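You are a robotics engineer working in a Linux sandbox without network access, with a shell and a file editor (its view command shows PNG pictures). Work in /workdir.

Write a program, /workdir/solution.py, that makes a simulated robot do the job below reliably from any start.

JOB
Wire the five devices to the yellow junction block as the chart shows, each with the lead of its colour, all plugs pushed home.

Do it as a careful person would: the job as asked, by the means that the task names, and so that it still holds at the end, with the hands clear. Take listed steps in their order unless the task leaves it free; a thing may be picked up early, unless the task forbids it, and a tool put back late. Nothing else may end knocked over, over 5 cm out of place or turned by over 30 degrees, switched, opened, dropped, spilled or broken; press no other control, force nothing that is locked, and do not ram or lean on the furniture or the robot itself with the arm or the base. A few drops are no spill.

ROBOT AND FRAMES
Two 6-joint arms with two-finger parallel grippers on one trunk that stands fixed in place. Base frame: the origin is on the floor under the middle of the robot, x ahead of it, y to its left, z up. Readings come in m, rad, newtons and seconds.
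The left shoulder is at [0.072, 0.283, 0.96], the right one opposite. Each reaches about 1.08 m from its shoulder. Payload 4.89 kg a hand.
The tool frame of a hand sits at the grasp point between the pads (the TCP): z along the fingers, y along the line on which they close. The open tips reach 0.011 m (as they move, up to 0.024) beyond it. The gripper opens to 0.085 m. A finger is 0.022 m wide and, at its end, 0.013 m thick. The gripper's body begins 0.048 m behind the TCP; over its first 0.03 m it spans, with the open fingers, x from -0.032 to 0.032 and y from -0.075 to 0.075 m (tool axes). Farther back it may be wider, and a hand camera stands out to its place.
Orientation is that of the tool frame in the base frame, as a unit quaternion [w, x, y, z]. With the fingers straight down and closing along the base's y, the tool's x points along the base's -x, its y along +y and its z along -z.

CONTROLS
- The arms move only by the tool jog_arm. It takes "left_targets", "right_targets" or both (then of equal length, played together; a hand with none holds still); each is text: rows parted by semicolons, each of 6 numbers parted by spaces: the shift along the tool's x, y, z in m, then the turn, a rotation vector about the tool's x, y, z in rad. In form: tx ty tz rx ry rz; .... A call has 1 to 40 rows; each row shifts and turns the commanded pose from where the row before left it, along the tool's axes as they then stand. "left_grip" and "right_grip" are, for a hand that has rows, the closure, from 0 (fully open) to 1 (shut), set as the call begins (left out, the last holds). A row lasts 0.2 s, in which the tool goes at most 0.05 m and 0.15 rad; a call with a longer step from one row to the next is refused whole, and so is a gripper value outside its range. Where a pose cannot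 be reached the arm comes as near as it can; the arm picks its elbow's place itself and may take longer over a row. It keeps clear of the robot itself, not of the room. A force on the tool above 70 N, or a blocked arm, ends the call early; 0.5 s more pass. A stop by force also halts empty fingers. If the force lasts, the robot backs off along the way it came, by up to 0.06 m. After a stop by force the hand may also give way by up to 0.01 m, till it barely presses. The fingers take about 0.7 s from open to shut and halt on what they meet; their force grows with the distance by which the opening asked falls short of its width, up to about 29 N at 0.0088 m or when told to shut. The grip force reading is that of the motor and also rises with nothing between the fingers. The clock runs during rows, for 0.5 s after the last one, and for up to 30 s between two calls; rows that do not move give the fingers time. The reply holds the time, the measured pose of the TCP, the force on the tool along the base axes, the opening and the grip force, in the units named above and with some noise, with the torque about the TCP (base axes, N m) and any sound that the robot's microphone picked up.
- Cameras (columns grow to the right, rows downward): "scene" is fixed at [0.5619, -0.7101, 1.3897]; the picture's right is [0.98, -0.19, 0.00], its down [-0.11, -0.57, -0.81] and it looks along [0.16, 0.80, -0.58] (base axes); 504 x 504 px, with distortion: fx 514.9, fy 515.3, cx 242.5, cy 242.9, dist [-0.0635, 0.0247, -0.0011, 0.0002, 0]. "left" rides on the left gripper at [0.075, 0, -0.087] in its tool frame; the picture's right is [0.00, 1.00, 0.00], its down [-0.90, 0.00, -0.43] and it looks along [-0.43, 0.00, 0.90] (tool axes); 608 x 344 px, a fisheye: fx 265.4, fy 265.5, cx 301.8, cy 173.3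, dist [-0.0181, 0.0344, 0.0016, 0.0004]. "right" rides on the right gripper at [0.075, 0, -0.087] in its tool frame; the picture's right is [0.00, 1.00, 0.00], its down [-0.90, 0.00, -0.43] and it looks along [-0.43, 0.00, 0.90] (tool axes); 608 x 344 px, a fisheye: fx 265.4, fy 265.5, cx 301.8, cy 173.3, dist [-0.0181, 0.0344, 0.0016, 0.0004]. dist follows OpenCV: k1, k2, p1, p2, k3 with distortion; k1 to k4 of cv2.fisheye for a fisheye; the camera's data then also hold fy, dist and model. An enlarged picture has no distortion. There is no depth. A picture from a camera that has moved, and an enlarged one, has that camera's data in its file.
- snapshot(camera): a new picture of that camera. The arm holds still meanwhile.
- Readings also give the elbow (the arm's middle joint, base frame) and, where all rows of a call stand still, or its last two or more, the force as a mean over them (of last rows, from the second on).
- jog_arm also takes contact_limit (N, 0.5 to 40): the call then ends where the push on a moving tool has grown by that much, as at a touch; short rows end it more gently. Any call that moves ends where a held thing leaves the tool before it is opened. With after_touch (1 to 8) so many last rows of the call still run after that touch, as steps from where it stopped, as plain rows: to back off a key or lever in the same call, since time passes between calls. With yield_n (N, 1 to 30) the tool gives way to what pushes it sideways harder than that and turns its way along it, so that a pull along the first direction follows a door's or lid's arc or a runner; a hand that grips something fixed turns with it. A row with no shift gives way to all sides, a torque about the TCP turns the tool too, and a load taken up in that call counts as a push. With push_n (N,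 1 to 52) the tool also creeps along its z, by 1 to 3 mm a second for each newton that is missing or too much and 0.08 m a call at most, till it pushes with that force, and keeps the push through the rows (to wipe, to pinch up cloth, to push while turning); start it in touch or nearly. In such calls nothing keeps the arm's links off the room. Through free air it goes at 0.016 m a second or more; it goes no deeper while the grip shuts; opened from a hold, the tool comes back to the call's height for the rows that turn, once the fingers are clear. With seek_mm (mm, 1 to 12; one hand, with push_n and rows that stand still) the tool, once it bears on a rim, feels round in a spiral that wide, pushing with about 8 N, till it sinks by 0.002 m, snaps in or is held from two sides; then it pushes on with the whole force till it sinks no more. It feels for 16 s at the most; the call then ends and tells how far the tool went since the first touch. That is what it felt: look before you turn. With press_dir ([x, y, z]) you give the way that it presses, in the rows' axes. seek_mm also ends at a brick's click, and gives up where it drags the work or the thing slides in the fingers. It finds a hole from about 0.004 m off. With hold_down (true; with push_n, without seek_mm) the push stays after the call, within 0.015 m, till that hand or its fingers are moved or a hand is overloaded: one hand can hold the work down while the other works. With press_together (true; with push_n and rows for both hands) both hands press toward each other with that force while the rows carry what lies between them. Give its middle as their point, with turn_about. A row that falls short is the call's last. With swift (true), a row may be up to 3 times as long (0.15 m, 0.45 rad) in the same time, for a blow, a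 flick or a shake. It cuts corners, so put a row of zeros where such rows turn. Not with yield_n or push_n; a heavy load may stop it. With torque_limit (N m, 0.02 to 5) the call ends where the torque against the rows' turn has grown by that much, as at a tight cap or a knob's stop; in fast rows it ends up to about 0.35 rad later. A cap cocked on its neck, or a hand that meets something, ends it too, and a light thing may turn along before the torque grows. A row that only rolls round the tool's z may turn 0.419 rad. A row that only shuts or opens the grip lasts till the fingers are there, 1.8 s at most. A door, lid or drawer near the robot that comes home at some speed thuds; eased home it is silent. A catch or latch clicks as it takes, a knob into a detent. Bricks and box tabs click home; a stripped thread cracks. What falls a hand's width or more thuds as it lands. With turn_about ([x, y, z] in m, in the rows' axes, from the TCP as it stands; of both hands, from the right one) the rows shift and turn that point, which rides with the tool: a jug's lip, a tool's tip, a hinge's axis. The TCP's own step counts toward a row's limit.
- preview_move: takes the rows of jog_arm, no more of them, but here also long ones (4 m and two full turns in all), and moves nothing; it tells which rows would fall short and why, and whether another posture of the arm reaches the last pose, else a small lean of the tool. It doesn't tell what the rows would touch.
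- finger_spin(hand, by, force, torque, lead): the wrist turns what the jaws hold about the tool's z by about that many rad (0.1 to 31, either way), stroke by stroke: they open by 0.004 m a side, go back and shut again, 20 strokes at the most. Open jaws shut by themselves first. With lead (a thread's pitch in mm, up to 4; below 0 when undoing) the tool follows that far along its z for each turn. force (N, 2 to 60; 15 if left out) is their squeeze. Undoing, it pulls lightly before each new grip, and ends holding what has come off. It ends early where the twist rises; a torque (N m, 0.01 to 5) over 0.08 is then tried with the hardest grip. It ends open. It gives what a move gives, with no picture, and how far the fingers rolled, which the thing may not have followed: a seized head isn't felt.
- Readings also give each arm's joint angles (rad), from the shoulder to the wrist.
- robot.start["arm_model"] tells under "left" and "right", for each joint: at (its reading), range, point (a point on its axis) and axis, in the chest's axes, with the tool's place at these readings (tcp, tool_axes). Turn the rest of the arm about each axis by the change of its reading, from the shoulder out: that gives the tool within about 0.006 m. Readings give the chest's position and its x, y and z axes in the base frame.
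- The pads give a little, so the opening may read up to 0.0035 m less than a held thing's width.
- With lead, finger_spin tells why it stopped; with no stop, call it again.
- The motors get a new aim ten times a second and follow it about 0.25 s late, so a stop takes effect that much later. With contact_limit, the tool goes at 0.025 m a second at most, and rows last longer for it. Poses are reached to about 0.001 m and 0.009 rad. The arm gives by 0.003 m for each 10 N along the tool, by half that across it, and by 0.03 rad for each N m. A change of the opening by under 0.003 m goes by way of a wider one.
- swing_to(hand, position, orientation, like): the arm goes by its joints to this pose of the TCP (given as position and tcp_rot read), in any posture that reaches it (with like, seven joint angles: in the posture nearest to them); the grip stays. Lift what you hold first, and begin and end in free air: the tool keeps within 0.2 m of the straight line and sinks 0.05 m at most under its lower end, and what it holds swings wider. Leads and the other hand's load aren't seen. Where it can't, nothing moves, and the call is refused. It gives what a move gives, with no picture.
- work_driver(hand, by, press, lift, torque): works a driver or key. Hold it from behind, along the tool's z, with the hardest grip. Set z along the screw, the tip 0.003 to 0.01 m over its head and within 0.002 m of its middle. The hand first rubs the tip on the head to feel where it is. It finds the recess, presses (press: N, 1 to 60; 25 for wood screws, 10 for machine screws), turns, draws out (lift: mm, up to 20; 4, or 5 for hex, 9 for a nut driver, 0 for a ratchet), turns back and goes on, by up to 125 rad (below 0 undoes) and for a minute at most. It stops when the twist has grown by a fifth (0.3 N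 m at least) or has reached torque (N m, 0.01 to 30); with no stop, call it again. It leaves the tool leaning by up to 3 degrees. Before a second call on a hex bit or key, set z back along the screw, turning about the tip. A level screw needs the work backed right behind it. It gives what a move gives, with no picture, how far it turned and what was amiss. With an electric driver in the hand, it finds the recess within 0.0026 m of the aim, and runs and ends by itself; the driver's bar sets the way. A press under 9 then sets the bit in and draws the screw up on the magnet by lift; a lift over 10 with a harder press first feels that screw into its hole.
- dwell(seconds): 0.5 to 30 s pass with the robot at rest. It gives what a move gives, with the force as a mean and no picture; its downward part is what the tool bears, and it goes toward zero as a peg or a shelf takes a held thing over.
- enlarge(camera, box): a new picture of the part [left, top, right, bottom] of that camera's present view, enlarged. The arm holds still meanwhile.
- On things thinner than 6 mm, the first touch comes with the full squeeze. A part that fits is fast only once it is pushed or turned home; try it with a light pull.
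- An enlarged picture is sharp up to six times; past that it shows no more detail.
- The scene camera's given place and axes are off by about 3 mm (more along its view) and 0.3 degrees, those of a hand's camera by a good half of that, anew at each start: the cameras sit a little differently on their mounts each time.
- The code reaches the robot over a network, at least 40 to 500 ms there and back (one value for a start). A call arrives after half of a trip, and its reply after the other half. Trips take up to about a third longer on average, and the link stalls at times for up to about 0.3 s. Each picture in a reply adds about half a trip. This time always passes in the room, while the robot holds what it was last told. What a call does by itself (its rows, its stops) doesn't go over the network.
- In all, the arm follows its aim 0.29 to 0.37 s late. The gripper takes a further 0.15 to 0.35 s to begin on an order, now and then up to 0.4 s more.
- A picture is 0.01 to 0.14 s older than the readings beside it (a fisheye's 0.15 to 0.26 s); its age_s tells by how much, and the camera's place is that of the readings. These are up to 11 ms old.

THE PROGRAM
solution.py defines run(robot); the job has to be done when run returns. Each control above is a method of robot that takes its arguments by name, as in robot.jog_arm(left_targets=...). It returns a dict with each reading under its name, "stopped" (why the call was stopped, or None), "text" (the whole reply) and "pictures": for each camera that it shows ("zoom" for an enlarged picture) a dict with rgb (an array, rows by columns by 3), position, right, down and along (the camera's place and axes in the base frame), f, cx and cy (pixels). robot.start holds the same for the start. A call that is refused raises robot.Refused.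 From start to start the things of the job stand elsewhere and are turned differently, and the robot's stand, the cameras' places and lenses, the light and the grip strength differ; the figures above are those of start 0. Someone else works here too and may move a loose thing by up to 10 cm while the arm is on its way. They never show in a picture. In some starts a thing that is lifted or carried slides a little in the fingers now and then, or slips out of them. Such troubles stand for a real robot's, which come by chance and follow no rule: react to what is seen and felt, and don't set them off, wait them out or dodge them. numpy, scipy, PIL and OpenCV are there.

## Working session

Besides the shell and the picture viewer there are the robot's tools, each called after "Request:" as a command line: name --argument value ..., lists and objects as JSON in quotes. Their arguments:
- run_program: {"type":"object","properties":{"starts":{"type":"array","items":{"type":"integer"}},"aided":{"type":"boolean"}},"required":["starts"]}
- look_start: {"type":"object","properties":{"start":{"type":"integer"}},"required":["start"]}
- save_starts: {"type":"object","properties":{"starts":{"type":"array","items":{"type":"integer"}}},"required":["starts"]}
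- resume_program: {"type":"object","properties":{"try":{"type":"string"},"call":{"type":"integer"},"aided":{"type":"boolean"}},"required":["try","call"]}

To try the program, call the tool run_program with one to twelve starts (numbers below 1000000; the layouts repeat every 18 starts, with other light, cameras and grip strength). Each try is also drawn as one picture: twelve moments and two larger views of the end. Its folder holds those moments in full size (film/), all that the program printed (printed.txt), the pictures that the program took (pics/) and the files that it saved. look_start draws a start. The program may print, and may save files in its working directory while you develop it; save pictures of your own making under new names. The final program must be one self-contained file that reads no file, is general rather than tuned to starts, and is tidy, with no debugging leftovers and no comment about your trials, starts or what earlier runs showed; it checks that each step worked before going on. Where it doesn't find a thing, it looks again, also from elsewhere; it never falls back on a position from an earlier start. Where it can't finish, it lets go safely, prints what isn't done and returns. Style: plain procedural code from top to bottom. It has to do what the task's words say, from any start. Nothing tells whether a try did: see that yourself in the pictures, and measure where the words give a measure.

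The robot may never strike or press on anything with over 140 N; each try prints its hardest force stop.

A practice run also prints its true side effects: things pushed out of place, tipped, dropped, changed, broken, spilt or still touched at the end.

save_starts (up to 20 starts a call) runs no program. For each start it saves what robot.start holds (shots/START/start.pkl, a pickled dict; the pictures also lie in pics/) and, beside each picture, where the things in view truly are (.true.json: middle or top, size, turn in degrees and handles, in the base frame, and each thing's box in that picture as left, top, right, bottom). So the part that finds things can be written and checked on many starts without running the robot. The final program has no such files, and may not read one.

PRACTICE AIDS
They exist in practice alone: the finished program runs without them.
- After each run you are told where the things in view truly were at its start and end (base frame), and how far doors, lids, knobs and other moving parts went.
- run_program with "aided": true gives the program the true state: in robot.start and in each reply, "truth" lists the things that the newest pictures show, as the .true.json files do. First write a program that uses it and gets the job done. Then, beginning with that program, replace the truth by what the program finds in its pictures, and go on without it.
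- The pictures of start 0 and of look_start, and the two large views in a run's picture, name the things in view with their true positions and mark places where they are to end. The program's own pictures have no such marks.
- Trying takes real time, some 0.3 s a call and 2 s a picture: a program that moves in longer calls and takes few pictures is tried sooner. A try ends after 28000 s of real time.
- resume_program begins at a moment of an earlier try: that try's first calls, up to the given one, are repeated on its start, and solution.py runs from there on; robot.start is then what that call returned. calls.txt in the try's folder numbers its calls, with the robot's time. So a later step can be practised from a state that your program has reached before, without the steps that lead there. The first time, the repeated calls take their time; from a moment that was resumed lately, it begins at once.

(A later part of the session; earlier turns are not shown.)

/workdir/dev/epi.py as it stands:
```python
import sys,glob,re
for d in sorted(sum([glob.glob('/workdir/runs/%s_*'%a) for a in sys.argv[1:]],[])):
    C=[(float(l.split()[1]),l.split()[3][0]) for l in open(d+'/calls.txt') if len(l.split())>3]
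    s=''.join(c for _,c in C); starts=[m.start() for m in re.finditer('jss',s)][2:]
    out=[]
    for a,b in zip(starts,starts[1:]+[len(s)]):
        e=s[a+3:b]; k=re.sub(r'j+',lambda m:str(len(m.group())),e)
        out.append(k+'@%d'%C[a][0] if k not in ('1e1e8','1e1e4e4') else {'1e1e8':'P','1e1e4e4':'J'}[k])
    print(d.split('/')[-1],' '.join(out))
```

```bash
cd /workdir && cat build.sh && ./build.sh final && grep -n "DEV\|LOG\|SAY\|SPY\|open(" solution.py; awk 'length>120' solution.py; wc -l solution.py; diff dev/final_a.py solution.py; ls runs | tail -8
```

```text
#!/bin/bash
# ./build.sh dev|final [out]
cd /workdir; out=${2:-solution.py}
if [ "$1" = dev ]; then cat src/[1-9]*.py src/dev_spy.py > $out; else cat src/[1-9]*.py | grep -v '# DEV$' > $out; fi
python3 -m py_compile $out && wc -l $out
1138 solution.py
1138 solution.py
247c247,248
<     mat = np.median(rgb[seen], axis=0) if seen.any() else np.ones(3)
---
>     greyish = seen & (rgb.min(2) > 0.7 * rgb.max(2))
>     mat = np.median(rgb[greyish], axis=0) if greyish.any() else np.ones(3)
484c485
< def ease(job, hand, *poses):
---
> def ease(job, hand, *poses, **options):
486c487
<     return move(job, {hand: poses}, step=0.02, contact_limit=GENTLE)
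---
>     return move(job, {hand: poses}, step=0.02, contact_limit=GENTLE, **options)
726c727,728
<     near = [other for other in find_plugs(view, plug.colour, 0.45) if distance(other.centre, plug.centre) < 0.03]
---
>     near = [other for other in find_plugs(view, plug.colour, 0.45)
>             if on_mat(job, other) and distance(other.centre, plug.centre) < 0.03]
759c761
<     if not move(job, {hand: [(position + 0.08 * UP, axes)]}, rest=2, **{hand + '_grip': hold.opening}):
---
>     if not ease(job, hand, (position + 0.08 * UP, axes), rest=2, **{hand + '_grip': hold.opening}):
023_start2804
023_start2931
023_start3058
023_start3185
024_start102
024_start1915
024_start2931
024_start90
```

```bash
cd /workdir && cat dev/say.sh; dev/say.sh 024 2>&1 | tail -60; python3 dev/epi.py 024
```

```text
#!/bin/bash
for d in /workdir/runs/$1*; do echo -n "$(basename $d): "; grep -v "${2:-press}" $d/say.txt | tr '\n' ';' | sed 's/  */ /g; s/join /J/g; s/park /P/g; s/port /p/g; s/light barrier/LB/g; s/stop valve/SV/g; s/air sensor/AS/g; s/\(0\.0[0-9][0-9]\)00000[0-9]*/\1/g'; echo; done
024_start102: 31 Pgreen 0.37>0.38;96 Pred 0.22>0.22;163 Pblue -0.16>-0.14;226 Pblue -0.15>-0.14;289 Pblue -0.15>-0.14;353 Pblue -0.14>-0.14;416 Jblue -0.15 beacon;452 Pwhite 0.07>0.01;464 no hold;467 Jblue -0.06 p5;486 relay 0.055999999999999994 False True;498 Jblue -0.08 p5;533 Pwhite -0.02>-0.01;598 Jwhite -0.01 p4;636 Jwhite 0.08 buzzer;681 Jred 0.29 LB;704 no hold;707 Jred 0.29 LB;747 Jred 0.20 p1;790 Jgreen 0.37 SV;836 Jgreen 0.44 p3;891 Jyellow -0.22 AS;925 Jyellow -0.31 p2;
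024_start1915: 31 Pgreen 0.38>0.38;98 Pred 0.19>0.22;166 Jblue -0.13 beacon;208 Jblue -0.04 p5;249 Jwhite 0.10 buzzer;290 Jwhite 0.01 p4;332 Jred 0.29 LB;374 Jred 0.20 p1;419 Jgreen 0.37 SV;466 Jgreen 0.44 p3;523 Jyellow -0.21 AS;570 Jyellow -0.32 p2;
024_start2931: 32 Pgreen 0.27>0.40;104 Pred 0.22>0.24;173 Pwhite 0.09>0.08;241 Pyellow -0.19>-0.21;310 Jblue -0.08 beacon;351 Jblue -0.00 p5;441 relay 0.0 False True;455 Jblue -0.08 p5;493 Jwhite 0.15 buzzer;535 Jwhite 0.05 p4;579 Jred 0.31 LB;622 Jred 0.20 p1;669 Jgreen 0.40 SV;719 Jgreen 0.45 p3;777 Pyellow -0.29>-0.21;843 Pyellow -0.29>-0.21;908 Pyellow -0.29>-0.21;975 Jyellow -0.22 AS;994 relay 0.036 False True;1013 Jyellow -0.24 AS;1051 Jyellow -0.30 p2;
024_start90: 31 Pgreen 0.35>0.37;97 Pred 0.22>0.21;163 Pyellow -0.19>-0.22;229 Pblue -0.15>-0.15;293 Pblue -0.08>-0.15;358 Pyellow -0.19>-0.22;422 Jblue -0.15 beacon;462 Jblue -0.06 p5;498 Jwhite -0.00 p4;538 Jwhite 0.08 buzzer;580 Jred 0.29 LB;617 Jred 0.18 p1;661 Jgreen 0.38 SV;708 Jgreen 0.44 p3;774 Jyellow -0.22 AS;819 Jyellow -0.30 p2;
024_start102 P P P P P P J 1e3@451 1e7@466 J P J J 1e1e5@681 J J J J J 1e1e4e65@925
024_start1915 P P J J J J J J J J J 1e1e4e67@570
024_start2931 P P P P J 1e1e4e4e4e7@351 J J J J J J J P P P 1e7@974 J 1e1e4e65@1051
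024_start90 P P P 1e9@229 P 1e9@357 J J J J J J J J J 1e1e4e65@818
```

```bash
cd /workdir && sed -n 1,420p solution.py
```

```text
"""Wire the five devices to the yellow junction block, each with the lead of its colour.

The hand cameras find the row of sockets and the leads on the mat. The leads are first laid apart, so that no plug
ends up under a lead that is already connected, and are then plugged in from the inside outward. At the end each plug
is pressed home once more.

A pose is (position, axes) in the base frame. A place on the mat is given by s, to the left of the block's middle, and
back, before the sockets' face. A side is 1 for left and -1 for right.
"""
from types import SimpleNamespace

import cv2
import numpy as np
from scipy import ndimage
from scipy.spatial.transform import Rotation

# The wiring chart: each lead joins one port of the block and one device.
CHART = {'red': ('port 1', 'light barrier'), 'yellow': ('port 2', 'air sensor'), 'green': ('port 3', 'stop valve'),
         'white': ('port 4', 'buzzer'), 'blue': ('port 5', 'beacon')}
HUES = {'red': (0, 24), 'yellow': (55, 22), 'green': (132, 38), 'blue': (218, 28)}  # degrees: middle, half width

# The parts, in m. A plug's lengths count from its middle.
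PORT_PITCH = 0.04
SOCKET_HEIGHT = 0.045
PLUG_RADIUS = 0.0068
COLLAR_END = 0.016
PIN_END = 0.0255
BODY_MIDDLE = -0.005
LEAD_REACH = 0.23  # how far apart a lead's plugs may lie without pulling at each other
HANGING_LENGTH = 0.385  # of a lead that is held by one plug
U_WIDTH = 0.07  # how far apart its plugs are laid

# The round edges of a plug: place and radius in mm, first and last angle in degrees, number of points.
PLUG_ARCS = ((-14.75, 6.9, 75, 145, 8), (-14.75, 6.9, 215, 285, 8), (-14.55, 6.75, -65, 65, 12),
             (6.85, 6.8, -60, 60, 18), (10.2, 6.65, -55, 55, 8), (16.3, 6.65, -60, 60, 12))
# Its straight edges: place and radius in mm at either end, number of points.
PLUG_FLANKS = ((-25.5, 3.0, -17, 4.15, 6), (-31, 2.05, -28.5, 2.05, 2))

# The robot.
SIDE = {'left': 1, 'right': -1}
ARM_ROOT = np.array([0.06, 0.42, 0.96])  # where the left arm turns
ARM_REACH = 0.92  # from there to the wrist
WRIST_LENGTH = 0.2
TIP_DEPTH = 0.0263  # the lowest corner of the leaning fingers lies so far under the TCP
PAD_DEPTH = 0.0205  # a plug is held so far beyond the TCP
LEAN = 0.25  # the fingers lean forward, which keeps the gripper's body away from the devices
MOST_TURN = 1.7  # of a hand about the upright, from the way the plugs go in
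GRIP_PLUG, GRIP_CABLE, GRIP_SHUT = 0.71, 0.84, 1.0
GENTLE = 5.0  # N; a seated plug takes about twice as much to pull out

# How often one lead is laid out, and gone for to plug it in, at the most.
MOST_MOVES, MOST_TRIES = 4, 24

UP = np.array([0.0, 0.0, 1.0])


# ---------------------------------------------------------------- geometry

def heading(yaw):
    return np.array([np.cos(yaw), np.sin(yaw), 0.0])


def leftward(yaw):
    return np.array([-np.sin(yaw), np.cos(yaw), 0.0])


def unit(vector):
    return vector / np.linalg.norm(vector)


def distance(one, other):
    return np.linalg.norm(one - other)


def wrap(angle):
    return (angle + np.pi) % (2 * np.pi) - np.pi


def grid(*axes):
    return np.stack(np.meshgrid(*axes, indexing='ij'), -1).reshape(-1, len(axes))


def turned(vector):
    return Rotation.from_rotvec(vector).as_matrix()


def tool_axes(yaw, lean):
    """The fingers point down and lean toward the given heading; the camera is behind them."""
    return turned(yaw * UP) @ turned([0, -lean, 0]) @ np.diag([-1.0, 1.0, -1.0])


def tool_pose(reply, hand):
    w, x, y, z = reply[hand + '_tcp_rot']
    return np.array(reply[hand + '_position']), Rotation.from_quat([x, y, z, w]).as_matrix()


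def reach_left(hand, pose):
    """How much farther the arm could stretch at this pose."""
    position, axes = pose
    return ARM_REACH - np.linalg.norm(position - WRIST_LENGTH * axes[:, 2] - ARM_ROOT * [1, SIDE[hand], 1])


def within_reach(hand, pose):
    """The pose, moved toward the arm's own side as far as it takes to reach it."""
    position, axes = pose
    for _ in range(40):
        if reach_left(hand, (position, axes)) > 0:
            break
        position = position + [-0.002, 0.01 * SIDE[hand], 0]
    return position, axes


def camera_axes(pic):
    return np.array([pic['right'], pic['down'], pic['along']], float)


def project(pic, points):
    """Pixels of points in a hand camera's picture, fisheye or enlarged."""
    x, y, z = np.moveaxis((np.asarray(points, float) - pic['position']) @ camera_axes(pic).T, -1, 0)
    if pic.get('model') == 'fisheye':
        radius = np.hypot(x, y) + 1e-12
        angle = np.arctan2(radius, z)
        scale = angle * np.polyval([*pic['dist'][::-1], 1], angle ** 2) / radius
    else:
        scale = 1 / np.maximum(z, 1e-6)
    return np.stack([pic['cx'] + pic['f'] * x * scale, pic['cy'] + pic.get('fy', pic['f']) * y * scale], -1)


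def sight_line(pic, pixel):
    lens = np.array([[pic['f'], 0, pic['cx']], [0, pic['fy'], pic['cy']], [0, 0, 1.0]])
    x, y = cv2.fisheye.undistortPoints(np.array([[pixel]], float), lens, np.asarray(pic['dist'], float)).ravel()
    return np.asarray(pic['position']), unit(np.array([x, y, 1.0]) @ camera_axes(pic))


def crossing(lines):
    """The point nearest to some lines (start, direction), and how far the worst of them misses it."""
    across = [np.eye(3) - np.outer(way, way) for _, way in lines]
    point = np.linalg.lstsq(sum(across), sum(m @ start for m, (start, _) in zip(across, lines)), rcond=None)[0]
    return point, max(np.linalg.norm(m @ (point - start)) for m, (start, _) in zip(across, lines))


def plane_view(pic, centre, right, down, size, res):
    """What the picture shows of a flat patch round centre, seen square on at res m a pixel."""
    columns, rows = int(size[0] / res), int(size[1] / res)
    j, i = np.meshgrid(np.arange(columns) - (columns - 1) / 2, np.arange(rows) - (rows - 1) / 2)
    pixels = project(pic, centre + res * (j[..., None] * right + i[..., None] * down)).astype(np.float32)
    return cv2.remap(pic['rgb'], pixels, None, cv2.INTER_CUBIC)


# ---------------------------------------------------------------- seeing the sockets

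def block_line(pic):
    """The line of sight to the largest yellow thing in the picture."""
    yellow = cv2.inRange(cv2.cvtColor(pic['rgb'], cv2.COLOR_RGB2HSV), (20, 120, 60), (36, 255, 255))
    yellow = cv2.morphologyEx(yellow, cv2.MORPH_OPEN, np.ones((3, 3)))
    count, _, stats, middles = cv2.connectedComponentsWithStats(yellow)
    if count < 2 or stats[1:, cv2.CC_STAT_AREA].max() < 200:
        return None
    return sight_line(pic, middles[1 + np.argmax(stats[1:, cv2.CC_STAT_AREA])])


def socket_marks(pic, centre, yaw, size, res, hidden=0):
    """Dark holes in bright rings on an upright patch round centre, as (place, clearness), the clearest first.

    So many twelfths of a ring as hidden says may be out of sight.
    """
    grey = cv2.GaussianBlur(plane_view(pic, centre, -leftward(yaw), -UP, size, res).mean(2), (0, 0), 0.0008 / res)
    ring = np.sort([ndimage.shift(grey, 0.0065 / res * heading(angle)[:2], order=1, mode='nearest')
                    for angle in np.arange(12) * np.pi / 6], axis=0)
    score = (ring[hidden:hidden + 3].mean(0) - cv2.GaussianBlur(grey, (0, 0), 0.0012 / res)) / (ring[6] + 30)
    marks, near = [], int(0.003 / res)
    for i, j in zip(*np.nonzero((score == ndimage.maximum_filter(score, int(0.01 / res))) & (score > 0.08))):
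        top, left = max(i - near, 0), max(j - near, 0)
        peak = np.maximum(score[top:i + near + 1, left:j + near + 1] - score[i, j] / 2, 0)
        down, right = res * (ndimage.center_of_mass(peak) + np.array([top, left]) - (np.array(score.shape) - 1) / 2)
        marks.append((centre - right * leftward(yaw) - down * UP, score[i, j]))
    return sorted(marks, key=lambda mark: -mark[1])


def find_ports(pic, block):
    """The middle of the block's five evenly spaced ports, and the way the plugs go in."""
    eye = pic['position']
    marks = socket_marks(pic, block - [0.03, 0, 0], 0.0, (0.7, 0.08), 0.0005)
    slopes = np.array([(mark - eye) / (eye[2] - mark[2]) for mark, _ in marks])
    rows = []
    for first in slopes:
        for last in slopes[slopes[:, 1] < first[1]]:
            drop = 4 * PORT_PITCH / distance(first, last)
            middle, yaw = eye + drop * (first + last) / 2, np.arctan2(last[0] - first[0], first[1] - last[1])
            along, off = (eye + drop * slopes - middle) @ leftward(yaw), (eye + drop * slopes - middle) @ heading(yaw)
            miss = max(np.hypot(along - k * PORT_PITCH, off).min() for k in (-1, 0, 1))
            if distance(middle, block) < 0.07 and abs(yaw) < 0.5 and miss < 0.003:
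                rows.append((np.sum(np.abs(off) < 0.003 + 0.02 * np.abs(along)) - 100 * miss, middle, yaw))
    return max(rows, key=lambda row: row[0])[1:] if rows else None


def housing_colour(pic, socket, yaw):
    face = plane_view(pic, socket - 0.008 * UP, -leftward(yaw), -UP, (0.04, 0.024), 0.001)
    return np.median(np.hstack([face[:, :8], face[:, -8:]]).reshape(-1, 3), axis=0) + 1


def find_sockets(pic, block):
    """All ten sockets by name, and the way the plugs go in."""
    ports = find_ports(pic, block)
    if ports is None:
        return None
    middle, yaw = ports
    marks = [mark for mark, score in socket_marks(pic, middle, yaw, (0.7, 0.02), 0.0004)[:10] if score > 0.17]
    if len(marks) < 10:
        return None

    # All sockets are at one height and in one upright plane.
    eye = pic['position']
    marks = np.array([eye + (mark - eye) * (middle[2] - eye[2]) / (mark[2] - eye[2]) for mark in marks])
    along = (marks - middle) @ leftward(yaw)
    slope, shift = np.polyfit(along, (marks - middle) @ heading(yaw), 1)
    middle, yaw = middle + shift * heading(yaw), yaw - slope
    places = [middle + s * leftward(yaw) for s in sorted(along, reverse=True)]
    ports = [place for place in places if distance(place, middle) < 2.5 * PORT_PITCH]
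    others = [place for place in places if distance(place, middle) >= 2.5 * PORT_PITCH]
    if len(ports) != 5:
        return None

    # The light barrier's housing is blue; the others run from black to white.
    devices = [(housing_colour(pic, place, yaw), place) for place in others]
    devices.sort(key=lambda device: device[0][2] / device[0][0])
    sockets = {'light barrier': devices.pop()[1]}
    devices.sort(key=lambda device: device[0].sum())
    sockets.update(zip(('beacon', 'air sensor', 'stop valve', 'buzzer'), (place for _, place in devices)))
    sockets.update(('port %d' % (k + 1), place) for k, place in enumerate(ports))
    return sockets, yaw


# ---------------------------------------------------------------- seeing the leads

def disc(radius):
    return cv2.getStructuringElement(cv2.MORPH_ELLIPSE, (2 * int(round(radius)) + 1,) * 2)


def square(width):
    return np.ones((max(2, int(width)),) * 2, np.uint8)


def colour_layers(img, seen, res):
    """For each lead's colour, how surely each pixel of a view of the grey mat has it (0 to 1)."""
    rgb = cv2.GaussianBlur(img.astype(np.float32), (0, 0), 0.0004 / res)
    greyish = seen & (rgb.min(2) > 0.7 * rgb.max(2))
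    mat = np.median(rgb[greyish], axis=0) if greyish.any() else np.ones(3)
    cast = 1 + np.clip(mat / mat.mean() - 1, -0.15, 0.15) * np.clip((255 - rgb.min(2, keepdims=True)) / 40, 0, 1)
    hue, saturation, value = cv2.split(cv2.cvtColor((rgb / cast).astype(np.float32), cv2.COLOR_RGB2HSV))
    chroma = saturation * value
    needed = (0.3 - 0.14 * np.clip((value - 225) / 25, 0, 1)) * (value + 15)  # glare washes colours out
    vivid = np.clip(chroma / needed - 0.5, 0, 1)
    layers = {}
    for colour, (middle, half) in HUES.items():
        own = chroma * (np.abs((hue - middle + 180) % 360 - 180) < half)
        share = own / (cv2.dilate(own, square(0.009 / res)) + 1)
        layers[colour] = cv2.morphologyEx(vivid * np.clip(2.5 * share - 0.7, 0, 1), cv2.MORPH_CLOSE, disc(0.002 / res))

    # White is what stands out from both the mat and its own shadow, and is wider than a scratch.
    plain = seen & (cv2.dilate(vivid, disc(0.001 / res)) < 0.3)
    light = rgb.mean(2)
    shadow = cv2.morphologyEx(np.where(plain, light, 255).astype(np.float32), cv2.MORPH_OPEN, disc(0.011 / res))
    coarse = np.where(plain, light, mat.mean()).astype(np.uint8)[::round(0.003 / res), ::round(0.003 / res)]
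    around = cv2.resize(cv2.medianBlur(coarse, 17), light.shape[::-1]).astype(np.float32)
    over_shadow = (light - shadow) / (0.3 * shadow + 5)
    over_mat = (light - around + 4) / np.clip(255 - around, 6, 0.55 * around + 6)
    white = np.clip(2 * np.minimum(over_shadow, over_mat) - 0.5, 0, 1) * (vivid < 0.3) * (sum(layers.values()) < 0.3)
    layers['white'] = cv2.morphologyEx(white.astype(np.float32), cv2.MORPH_OPEN, square(0.0026 / res))
    return layers


def top_view(pic, centre, size, res):
    """The colour layers of a level patch round centre; columns run along the base's x, rows along its y."""
    img = plane_view(pic, centre, heading(0), leftward(0), size, res)
    seen = img.max(2) > 8
    corner = centre - res * np.array([img.shape[1] - 1, img.shape[0] - 1, 0]) / 2
    return SimpleNamespace(layers=colour_layers(img, seen, res), seen=seen.astype(np.float32), corner=corner, res=res,
                           eye=np.asarray(pic['position']))


def any_lead(view):
    return np.max(list(view.layers.values()), axis=0)


def blurred(view, layer, width):
    return cv2.GaussianBlur(layer, (0, 0), width / view.res)


def sample(view, layer, poses, points):
    """The layer's values at points that are given in the own axes of each pose (x, y, yaw)."""
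    poses = np.atleast_2d(poses)
    cos, sin = np.cos(poses[:, 2:]), np.sin(poses[:, 2:])
    x = poses[:, :1] + cos * points[:, 0] - sin * points[:, 1] - view.corner[0]
    y = poses[:, 1:2] + sin * points[:, 0] + cos * points[:, 1] - view.corner[1]
    return cv2.remap(layer, (x / view.res).astype(np.float32), (y / view.res).astype(np.float32), cv2.INTER_LINEAR)


def plug_pattern():
    """Points round a plug seen from above, with weights for (+) and against (-) its colour."""
    parts = []
    for along, across, weight in (((-14, 8), (1.5, 6), 1.0),  # the body
                                  ((-29.5, -15.5), (0.8, 0.8), 0.4),  # the boot
                                  ((-14, 8), (8, 11), -0.8),  # beside the body
                                  ((9.5, 17.5), (1.5, 6), -0.5),  # the steel collar
                                  ((-23.5, -15.5), (5.5, 8.5), -0.4)):  # beside the boot
        half = grid(np.arange(along[0], along[1] + 0.1, 2.0), np.arange(across[0], across[1] + 0.1, 1.5)) / 1000
        parts.append(np.c_[np.vstack([half, half * [1, -1]]), np.full(2 * len(half), weight / 1.4 / (2 * len(half)))])
    return np.vstack(parts)


def match_plug(view, layer, xy):
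    """The pose near xy at which a plug fits the layer best, and how well (1 at best)."""
    pattern, best, steps = plug_pattern(), np.array([*xy, 0.0]), np.arange(-3, 4)
    for shift, turns in ((0.002, np.arange(24) * np.pi / 12), (0.0008, steps * 0.06), (0.0003, steps * 0.017)):
        poses = best + grid(steps * shift, steps * shift, turns)
        scores = sample(view, layer, poses, pattern) @ pattern[:, 2]
        best = poses[np.argmax(scores)]
    return best, scores.max() * sample(view, view.seen, best, pattern).mean() ** 2


def find_plugs(view, colour, least):
    """The plugs of one colour in a top view that fit at least so well, the best first."""
    layer = blurred(view, view.layers[colour], 0.0006)
    bulk = blurred(view, layer, 0.005)
    thick = (bulk > 0.4) & (bulk - blurred(view, layer, 0.012) > 0.13)
    peaks = thick & (bulk == cv2.dilate(bulk, square(0.012 / view.res)))
    fits = [match_plug(view, layer, view.corner[:2] + view.res * cell[::-1]) for cell in np.argwhere(peaks)]
    plugs = []
    for (x, y, yaw), score in sorted(fits, key=lambda fit: -fit[1]):
        centre = np.array([x, y, view.corner[2]])
        if score > least and all(distance(centre, plug.centre) > 0.012 for plug in plugs):
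            plugs.append(SimpleNamespace(colour=colour, centre=centre, yaw=wrap(yaw), score=score, view=view))
    return plugs


def follow_cable(plug):
    """Poses (x, y, yaw) along the cable behind a plug, 5 mm apart, where it shows plainly."""
    view, here = plug.view, np.zeros((1, 2))
    own = blurred(view, view.layers[plug.colour], 0.0012)
    path_layer = np.maximum(own, 0.4 * any_lead(view))
    paths = np.array([[[*(plug.centre - 0.026 * heading(plug.yaw))[:2], plug.yaw]]])
    scores = np.zeros(1)
    for _ in range(22):
        index, bend = grid(np.arange(len(paths)), np.arange(-3, 4) * 0.08).T
        index = index.astype(int)
        x, y, yaw = paths[index, -1].T
        poses = np.c_[x - 0.005 * np.cos(yaw + bend), y - 0.005 * np.sin(yaw + bend), yaw + bend]
        scores = scores[index] + sample(view, path_layer, poses, here)[:, 0] - 3 * bend ** 2
        keep = np.argsort(-scores)[:300]
        paths, scores = np.concatenate([paths[index], poses[:, None]], axis=1)[keep], scores[keep]
    path = paths[0]
    shows = sample(view, own, path, here)[:, 0] > 0.5
    return [(0.026 + 0.005 * k, np.array([*path[k, :2], path[k - 1:k + 3, 2].mean()]))
            for k in range(2, len(path) - 2) if shows[k - 2:k + 3].all()]


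def crowding(view, colour, pose, thickness, opening):
    """How many square mm of leads lie where the fingers come down round a part of this thickness."""
    half = opening / 2 + 0.0145
    points = grid(np.arange(-0.013, 0.0141, 0.001), np.arange(-half, half + 1e-4, 0.001))
    beside = np.abs(points[:, 1]) > thickness / 2 + 0.003
    area = 0.0
    for other, layer in view.layers.items():
        # The steel collar mirrors white and yellow.
        counts = beside | ((other != colour) & ((points[:, 0] < 0.007) | (other not in ('white', 'yellow'))))
        area += np.sum(sample(view, layer, pose, points)[0][counts] > 0.5)
    return area


# ---------------------------------------------------------------- seeing a plug from behind

def edge_layers(img, blur):
    """How clearly the picture changes along each of eight directions at each pixel (0 to 1)."""
    tone = cv2.GaussianBlur(np.sqrt(img.astype(np.float32) + 10), (0, 0), blur)
    gx, gy = blur * cv2.Sobel(tone, cv2.CV_32F, 1, 0), blur * cv2.Sobel(tone, cv2.CV_32F, 0, 1)
    angles = np.arange(8) * np.pi / 8
    change = np.array([np.linalg.norm(gx * np.cos(angle) + gy * np.sin(angle), axis=2) for angle in angles], np.float32)
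    clear = np.maximum(change - 1.5 * np.roll(change, 4, axis=0), 0)
    return clear / (clear + 4)


def plug_outline(centre, axis, eye):
    """Points on the edges that a plug shows to an eye behind it, and the way each edge runs there."""
    side = unit(np.cross(axis, eye - centre))
    top = np.cross(side, axis)
    points, ways = [], []
    for along, radius, first, last, count in PLUG_ARCS:
        angle = np.radians(np.linspace(first, last, count))[:, None]
        points.append(along * axis + radius * (np.cos(angle) * top + np.sin(angle) * side))
        ways.append(np.cos(angle) * side - np.sin(angle) * top)
    for along, radius, end_along, end_radius, count in PLUG_FLANKS:
        for sign in (-1, 1):
            way = (end_along - along) * axis + sign * (end_radius - radius) * side
            points.append(along * axis + sign * radius * side + np.linspace(0, 1, count)[:, None] * way)
            ways.append(np.tile(unit(way), (count, 1)))
    return np.vstack(points) / 1000, np.vstack(ways)


def outline_scores(pic, layers, centres, axis):
    """How well a plug with this axis fits the picture's edges at each of the centres."""
    middle = centres.mean(0)
    points, ways = plug_outline(middle, axis, pic['position'])
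    course = project(pic, middle + points + 0.001 * ways) - project(pic, middle + points)
    across = np.round(np.arctan2(course[:, 0], -course[:, 1]) * 8 / np.pi).astype(int) % 8
    pixels = project(pic, centres[:, None] + points).astype(np.float32)
    total = sum(cv2.remap(layers[k], pixels[:, across == k], None, cv2.INTER_LINEAR).sum(1) for k in set(across))
    return total / len(points)


def fit_outline(pic, centre, axis, side):
    """The centre and axis of a plug near the given ones, and how well its edges fit."""
    up = np.cross(axis, side)
    frame = np.array([axis, side, up])
    sight = frame @ unit(centre - pic['position'])
    millimetre = 0.001 * pic['f'] / distance(centre, pic['position'])

    def fits_round(layers, middle, shifts, pitches):
        offsets = middle[:3] + grid(*shifts)
        fits = []
```

```bash
cd /workdir && sed -n 420,800p solution.py
```

```text
        fits = []
        for pitch in middle[3] + pitches:
            scores = outline_scores(pic, layers, centre + offsets @ frame, np.cos(pitch) * axis + np.sin(pitch) * up)
            scores = scores - 7 * np.abs(offsets @ sight) - 0.15 * abs(pitch)  # one picture tells little about distance
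            fits.append((scores.max(), np.r_[offsets[np.argmax(scores)], pitch]))
        return sorted(fits, key=lambda fit: -fit[0])

    shifts = [np.arange(-count, count + 1) * 0.0008 for count in (11, 5, 10)]
    rough = fits_round(edge_layers(pic['rgb'], 0.45 * millimetre), np.zeros(4), shifts, np.arange(-9, 10) * 0.05)
    sharp, steps = edge_layers(pic['rgb'], 0.2 * millimetre), np.arange(-4, 5) * 0.0003
    fine = [fits_round(sharp, fit, (steps, steps[2:7], steps), np.arange(-2, 3) * 0.0125)[0] for _, fit in rough[:6]]
    score, best = max(fine, key=lambda fit: fit[0])
    return centre + best[:3] @ frame, np.cos(best[3]) * axis + np.sin(best[3]) * up, score


# ---------------------------------------------------------------- moving and taking pictures

def jog(job, rows, **options):
    """Play rows for some hands, and keep track of where each hand is aimed."""
    for hand, steps in rows.items():
        options[hand + '_targets'] = '; '.join(' '.join('%.6f' % value for value in step) for step in steps)
    job.reply = job.robot.jog_arm(**options)
    job.pop_heard |= 'pop' in heard(job)
    for hand, steps in rows.items():
        position, axes = job.aim[hand]
        for step in steps:
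            position, axes = position + axes @ step[:3], axes @ turned(step[3:])
        true_position, true_axes = tool_pose(job.reply, hand)
        trust = 1.0 if job.reply['stopped'] or distance(true_position, position) > 0.008 else 0.25
        job.aim[hand] = (position + trust * (true_position - position),
                         axes @ turned(trust * Rotation.from_matrix(axes.T @ true_axes).as_rotvec()))


def heard(job):
    return ' '.join(line for line in job.reply['text'].splitlines() if 'heard' in line)


def rows_between(start, goal, count):
    """So many equal rows that take the tool straight from one pose to another."""
    turn = Rotation.from_matrix(start[1].T @ goal[1]).as_rotvec()
    return [np.r_[(goal[0] - start[0]) @ start[1] @ turned(turn * k / count), turn] / count for k in range(count)]


def rows_needed(start, goal, step):
    turn = Rotation.from_matrix(start[1].T @ goal[1]).magnitude()
    return 1 + int(max(distance(start[0], goal[0]) / step, turn / 0.12))


def move(job, paths, step=0.04, rest=1, **options):
    """Take hands through their lists of poses together. True if they all arrive."""
    rows = {hand: [] for hand in paths}
    poses = {hand: job.aim[hand] for hand in paths}
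    for goals in zip(*paths.values()):
        count = max(rows_needed(poses[hand], goal, step) for hand, goal in zip(paths, goals))
        for hand, goal in zip(paths, goals):
            rows[hand] += rows_between(poses[hand], goal, count)
            poses[hand] = goal
    total = len(rows[next(iter(rows))]) + rest
    for first in range(0, total, 40):
        jog(job, {hand: (steps + [np.zeros(6)] * rest)[first:first + 40] for hand, steps in rows.items()}, **options)
        if job.reply['stopped']:
            return False
    return all(distance(tool_pose(job.reply, hand)[0], poses[hand][0]) < 0.006 for hand in paths)


def ease(job, hand, *poses, **options):
    """Move slowly and stop at any real resistance."""
    return move(job, {hand: poses}, step=0.02, contact_limit=GENTLE, **options)


def shifted(job, hand, shift):
    return job.aim[hand][0] + shift, job.aim[hand][1]


def set_grip(job, hand, closure):
    jog(job, {hand: [np.zeros(6)] * 4}, **{hand + '_grip': closure})


def is_empty(job, hand):
    """True if the shut fingers have nothing between them."""
    return job.reply[hand + '_width'] <= 0.0008


def let_go(job, hand, closure=GRIP_PLUG):
    """Open the fingers a little and rise clear of the leads."""
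    set_grip(job, hand, closure)
    position, axes = job.aim[hand]
    way = -axes[:, 2]
    clear = position + way * max(0.02, job.table + 0.12 - position[2]), axes
    for _ in range(3):
        if ease(job, hand, clear):
            break


def snapshot(job, hand):
    pic = job.robot.snapshot(camera=hand)['pictures'][hand]
    job.last_picture[hand] = pic, tool_pose(job.reply, hand)
    return pic


def close_view(job, hand, points):
    """An enlarged picture of some points from where the hand is now."""
    pic, (old_position, old_axes) = job.last_picture[hand]
    position, axes = tool_pose(job.reply, hand)
    pixels = project(pic, old_position + (np.asarray(points) - position) @ axes @ old_axes.T)
    rows, columns = pic['rgb'].shape[:2]
    size = int(np.clip(np.ptp(pixels, axis=0).max(), 104, rows))
    corner = (pixels.min(0) + pixels.max(0) - size) / 2
    left, top = np.clip(corner, 0, [columns - size, rows - size]).astype(int).tolist()
    return job.robot.enlarge(camera=hand, box=[left, top, left + size, top + size])['pictures']['zoom']


def mat_point(job, s, back, height=0.0):
    """The point s to the left of the block's middle, back before the sockets' face and height over the mat."""
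    point = job.middle + s * leftward(job.yaw) - back * heading(job.yaw)
    return np.array([point[0], point[1], job.table + height])


def to_left(job, point):
    return (point - job.middle) @ leftward(job.yaw)


def before_face(job, point):
    return (job.middle - point) @ heading(job.yaw)


def rest_pose(hand):
    return np.array([0.55, 0.5 * SIDE[hand], 1.02]), tool_axes(0, 0.3)


def bring(job, hand, pose, **options):
    """Bring one hand to a pose in free air while the other goes out of its way."""
    paths = {other: [rest_pose(other)] for other in SIDE}
    paths[hand] = [within_reach(hand, pose)]
    move(job, paths, rest=2, **options)
    job.aim[hand] = tool_pose(job.reply, hand)[0], job.aim[hand][1]


def over(job, point, height):
    """The pose from which the camera looks steeply down on a point."""
    return np.array([*(point + 0.025 * heading(job.yaw))[:2], job.table + height]), tool_axes(job.yaw, 0.1)


# ---------------------------------------------------------------- getting to know the place

def locate_block(job):
    """Where the yellow block is, roughly, from both hands' cameras."""
    viewpoints = (0.62, 0.0, 1.02, 0.6), (0.55, 0.0, 1.08, 0.6), (0.6, 0.12, 1.05, 0.45), (0.6, -0.12, 1.05, 0.45)
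    for x, y, z, lean in viewpoints:
        move(job, {hand: [(np.array([x, y + 0.2 * SIDE[hand], z]), tool_axes(0, lean))] for hand in SIDE}, rest=2)
        lines = [block_line(snapshot(job, hand)) for hand in SIDE]
        if None not in lines:
            block, miss = crossing(lines)
            if miss < 0.02 and 0.6 < block[0] < 1.1:
                return block
    return None


def survey_sockets(job, block):
    """Let each hand measure the sockets with its own camera, so that the camera's errors cancel out later."""
    yaws = []
    for hand in SIDE:
        for shift in ([-0.16, 0.03, 0.12], [-0.19, 0.05, 0.14], [-0.17, -0.02, 0.15], [-0.22, 0.08, 0.13]):
            bring(job, hand, (block + shift, tool_axes(0, 0.5)))
            found = find_sockets(snapshot(job, hand), block)
            if found is None:
                continue
            sockets, yaw = found
            if all(distance(sockets[name], known[name]) < 0.015 for known in job.sockets.values() for name in known):
                job.sockets[hand] = sockets
                yaws.append(yaw)
                break
    if not yaws:
        return False
    for hand in SIDE:
        job.sockets.setdefault(hand, next(iter(job.sockets.values())))
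    job.middle, job.yaw = np.mean([known['port 3'] for known in job.sockets.values()], axis=0), np.mean(yaws)
    job.table = job.middle[2] - SOCKET_HEIGHT
    return True


def feel_table(job, views):
    """Touch a bare spot of the mat to learn its true height."""
    spot = bare_spot(job, views, 0.4)
    axes = tool_axes(job.yaw, LEAN)
    bring(job, 'left', (spot + 0.12 * UP, axes), left_grip=GRIP_SHUT)
    ease(job, 'left', (spot + (TIP_DEPTH + 0.008) * UP, axes))
    if not move(job, {'left': [(spot + (TIP_DEPTH - 0.008) * UP, axes)]}, step=0.0012, contact_limit=3):
        felt = job.reply['left_position'][2] - TIP_DEPTH
        if abs(felt - job.table) < 0.006:
            job.table = felt
    move(job, {'left': [(spot + 0.12 * UP, axes)]}, left_grip=GRIP_PLUG)


def look_over_mat(job, attempt):
    """Top views of the mat from both hands, from another place at each attempt."""
    viewpoints = (0, 0.095, 0.245), (-0.09, 0.07, 0.2), (0.09, 0.11, 0.2), (0, 0.15, 0.28), (-0.15, 0.05, 0.24)
    aside, back, height = viewpoints[attempt % len(viewpoints)]
    places, axes = {'left': 0.25 + aside, 'right': -0.13 + aside}, tool_axes(job.yaw, 0)
    move(job, {hand: [within_reach(hand, (mat_point(job, s, back, height), axes))] for hand, s in places.items()},
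         rest=2, left_grip=GRIP_PLUG, right_grip=GRIP_PLUG)
    return [top_view(snapshot(job, hand), mat_point(job, s, 0.135, PLUG_RADIUS), (0.29, 0.64), 0.001)
            for hand, s in places.items()]


def open_sockets(job, colour):
    return [name for name in CHART[colour] if name not in job.seated]


def times_among(plug, plugs):
    return sum(other.colour == plug.colour and distance(other.centre, plug.centre) < 0.015 for other in plugs)


def doubt(job, plug):
    """Grows with a poor fit, a slanting view and each close look that has found no plug there."""
    return 0.4 * abs(plug.centre[1] - plug.view.eye[1]) + 0.3 * times_among(plug, job.not_there) - plug.score


def on_mat(job, plug):
    """False for a plug that is seen behind the sockets' face or in line with a seated one."""
    sight = unit(plug.centre - plug.view.eye)
    seated = [job.seated[name].centre for name in CHART[plug.colour] if name in job.seated]
    in_line = any(np.linalg.norm(np.cross(centre - plug.view.eye, sight)) < 0.014 for centre in seated)
    return before_face(job, plug.centre) > 0.01 and not in_line


def loose_plugs(job, views, least):
    """For each colour, the plugs on the mat, no more than it has open sockets, each with its side of the pair."""
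    loose = {}
    for colour in CHART:
        found = [plug for view in views for plug in find_plugs(view, colour, least) if on_mat(job, plug)]
        loose[colour] = []
        for plug in sorted(found, key=lambda plug: doubt(job, plug)):
            if all(distance(plug.centre, other.centre) > 0.02 for other in loose[colour]):
                loose[colour].append(plug)
        del loose[colour][len(open_sockets(job, colour)):]
        for plug in loose[colour]:
            plug.side = np.sign(sum((plug.centre - other.centre) @ leftward(job.yaw) for other in loose[colour]))
    return loose


def bare_spot(job, views, wanted, tether=None):
    """A spot near s = wanted where a plug can lie and be taken up again, within a lead's reach of the tether."""
    s, back = grid(np.clip(wanted + np.arange(-20, 21) * 0.01, -0.45, 0.52), np.arange(0.06, 0.17, 0.02)).T
    spots = np.array([mat_point(job, *place) for place in zip(s, back)])
    poses = np.c_[spots[:, :2], np.full(len(spots), job.yaw)]
    room = grid(np.arange(-0.03, 0.031, 0.002), np.arange(-0.034, 0.035, 0.002))
    taken = np.array([1 - sample(view, view.seen * (1 - any_lead(view)), poses, room).mean(1) for view in views])
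    nearest = np.argmin([np.abs(spots[:, 1] - view.eye[1]) for view in views], axis=0)
    cost = np.abs(s - wanted) + 0.3 * np.abs(back - 0.08)
    cost += 0.3 * np.minimum(taken[nearest, np.arange(len(spots))] / 0.03, 1)
    if tether is not None:
        cost += 10 * np.maximum(np.linalg.norm(spots - tether, axis=1) - LEAD_REACH, 0)
    return spots[np.argmin(cost)]


# ---------------------------------------------------------------- handling a plug

def grasp_pose(centre, yaw):
    """The tool's pose that holds a plug with this centre and heading."""
    axes = tool_axes(yaw, LEAN)
    return centre + BODY_MIDDLE * heading(yaw) - PAD_DEPTH * axes[:, 2], axes


def points_back(job, yaw):
    """True for a part that the fingers can only take the wrong way round."""
    return abs(wrap(yaw - job.yaw)) > MOST_TURN


def facing(job, yaw):
    """The tool's heading for a part that lies along yaw: the camera stays on the robot's side."""
    return wrap(yaw + np.pi * points_back(job, yaw))


def choose_hand(job, plug, goal):
    """The hand that reaches the plug, and has the most to spare there and at the goal."""
    poses = grasp_pose(plug.centre, facing(job, plug.yaw)), grasp_pose(goal, job.yaw)
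    spare = {hand: [reach_left(hand, pose) for pose in poses] for hand in SIDE}
    return max(SIDE, key=lambda hand: (spare[hand][0] > 0.005, min(spare[hand])))


def site_trouble(job, plug, pose, thickness, opening):
    """How badly placed a grasp is: leads under the fingers, the devices too near, or a miss there before."""
    trouble = crowding(plug.view, plug.colour, pose, thickness, opening)
    turn = facing(job, pose[2]) - job.yaw
    room = 0.055 * abs(np.sin(turn)) + 0.02 - before_face(job, np.array([*pose[:2], job.table]))
    return trouble + 5000 * max(room, 0) + 60 * sum(distance(pose[:2], miss[:2]) < 0.02 for miss in job.misses)


def plug_trouble(job, plug):
    x, y, _ = plug.centre + BODY_MIDDLE * heading(plug.yaw)
    return site_trouble(job, plug, np.array([x, y, plug.yaw]), 0.014, 0.025)


def choose_site(job, plug):
    """Where to take hold, as (how far behind the plug, point, yaw): the plug, or else a free piece of its cable."""
    sites = [(plug_trouble(job, plug) - 15, 0.0, plug.centre, plug.yaw)]
    if sites[0][0] > 0:
        for behind, pose in follow_cable(plug):
            trouble = site_trouble(job, plug, pose, 0.005, 0.014) + 200 * behind
            sites.append((trouble, behind, np.array([*pose[:2], plug.centre[2]]), pose[2]))
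    return min(sites, key=lambda site: site[0])[1:]


def look_again(job, hand, plug, points, size, res):
    """The same plug in a close view from where the hand is now, or None if it isn't there any more."""
    view = top_view(close_view(job, hand, points), plug.centre, (size, size), res)
    near = [other for other in find_plugs(view, plug.colour, 0.45)
            if on_mat(job, other) and distance(other.centre, plug.centre) < 0.03]
    return max(near, key=lambda other: other.score - 10 * distance(other.centre, plug.centre), default=None)


def ring_round(point, radius):
    return [point + radius * heading(angle) for angle in np.arange(8) * np.pi / 4]


def holds(job, hold):
    """True if the fingers' opening is that of the plug or cable that they are meant to hold."""
    width = job.reply[hold.hand + '_width']
    return 0.0008 < width < 0.006 if hold.behind else 0.011 < width < 0.0148


def last_look(job, hand, plug):
    """From just above a plug, the centre at which to grasp it, or None if it has moved since it was seen."""
    last = look_again(job, hand, plug, ring_round(plug.centre, 0.045), 0.11, 0.0005)
    if last is None:
        return None
    meeting, miss = crossing([(one.view.eye, unit(one.centre - one.view.eye)) for one in (plug, last)])
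    height = meeting[2] - plug.centre[2]
    if miss > 0.003 or not -0.015 < height < 0.06 or abs(wrap(last.yaw - plug.yaw)) > 0.25:
        return None
    if height > 0.02:  # it rests on another lead
        return meeting - 0.01 * UP
    across = leftward(plug.yaw)
    return plug.centre + (last.centre - plug.centre) @ across * across


def grasp(job, hold, plug, centre, yaw):
    """Come down on a plug or its cable, shut the fingers and note how it lies in them. True if they hold it."""
    hand = hold.hand
    position, axes = grasp_pose(centre, facing(job, yaw))
    if not ease(job, hand, (position + 0.08 * UP, axes), rest=2, **{hand + '_grip': hold.opening}):
        return False
    if hold.behind:
        position[2] = job.table + TIP_DEPTH
    else:
        centre = last_look(job, hand, plug)
        if centre is None:
            return False
        position, axes = grasp_pose(centre, facing(job, yaw))
    ease(job, hand, (position, axes))
    if job.reply[hand + '_position'][2] < position[2] + 0.005:
        set_grip(job, hand, GRIP_SHUT)
    position, axes = hold.grasp = tool_pose(job.reply, hand)
    hold.centre = (centre - position) @ axes * [1, 0, 1]
    hold.axis = heading(yaw) @ axes * [1, 0, 1]
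    hold.yaw, hold.backward = yaw, points_back(job, yaw)
    return holds(job, hold)


def pick_up(job, hand, plug):
    """Take a plug, or its cable, off the mat. Gives what the hand then holds, or None."""
    aside = 0.03 * (job.misses_in_row % 3) * SIDE[hand] * leftward(job.yaw)
    bring(job, hand, over(job, plug.centre + aside, 0.17))
    seen = look_again(job, hand, plug, ring_round(plug.centre - 0.04 * heading(plug.yaw), 0.095), 0.27, 0.0005)
    if seen is None:
        job.not_there.append(plug)
        return None
    behind, centre, yaw = choose_site(job, seen)
    hold = SimpleNamespace(hand=hand, side=plug.side, behind=behind, opening=GRIP_CABLE if behind else GRIP_PLUG)
    if not grasp(job, hold, seen, centre, yaw):
        job.misses.append(centre)
    elif ease(job, hand, shifted(job, hand, 0.06 * UP)) and holds(job, hold):
        return hold
    elif holds(job, hold):  # it is caught on something
        job.misses.append(centre)
        ease(job, hand, hold.grasp)
    let_go(job, hand, hold.opening)
    return None
```

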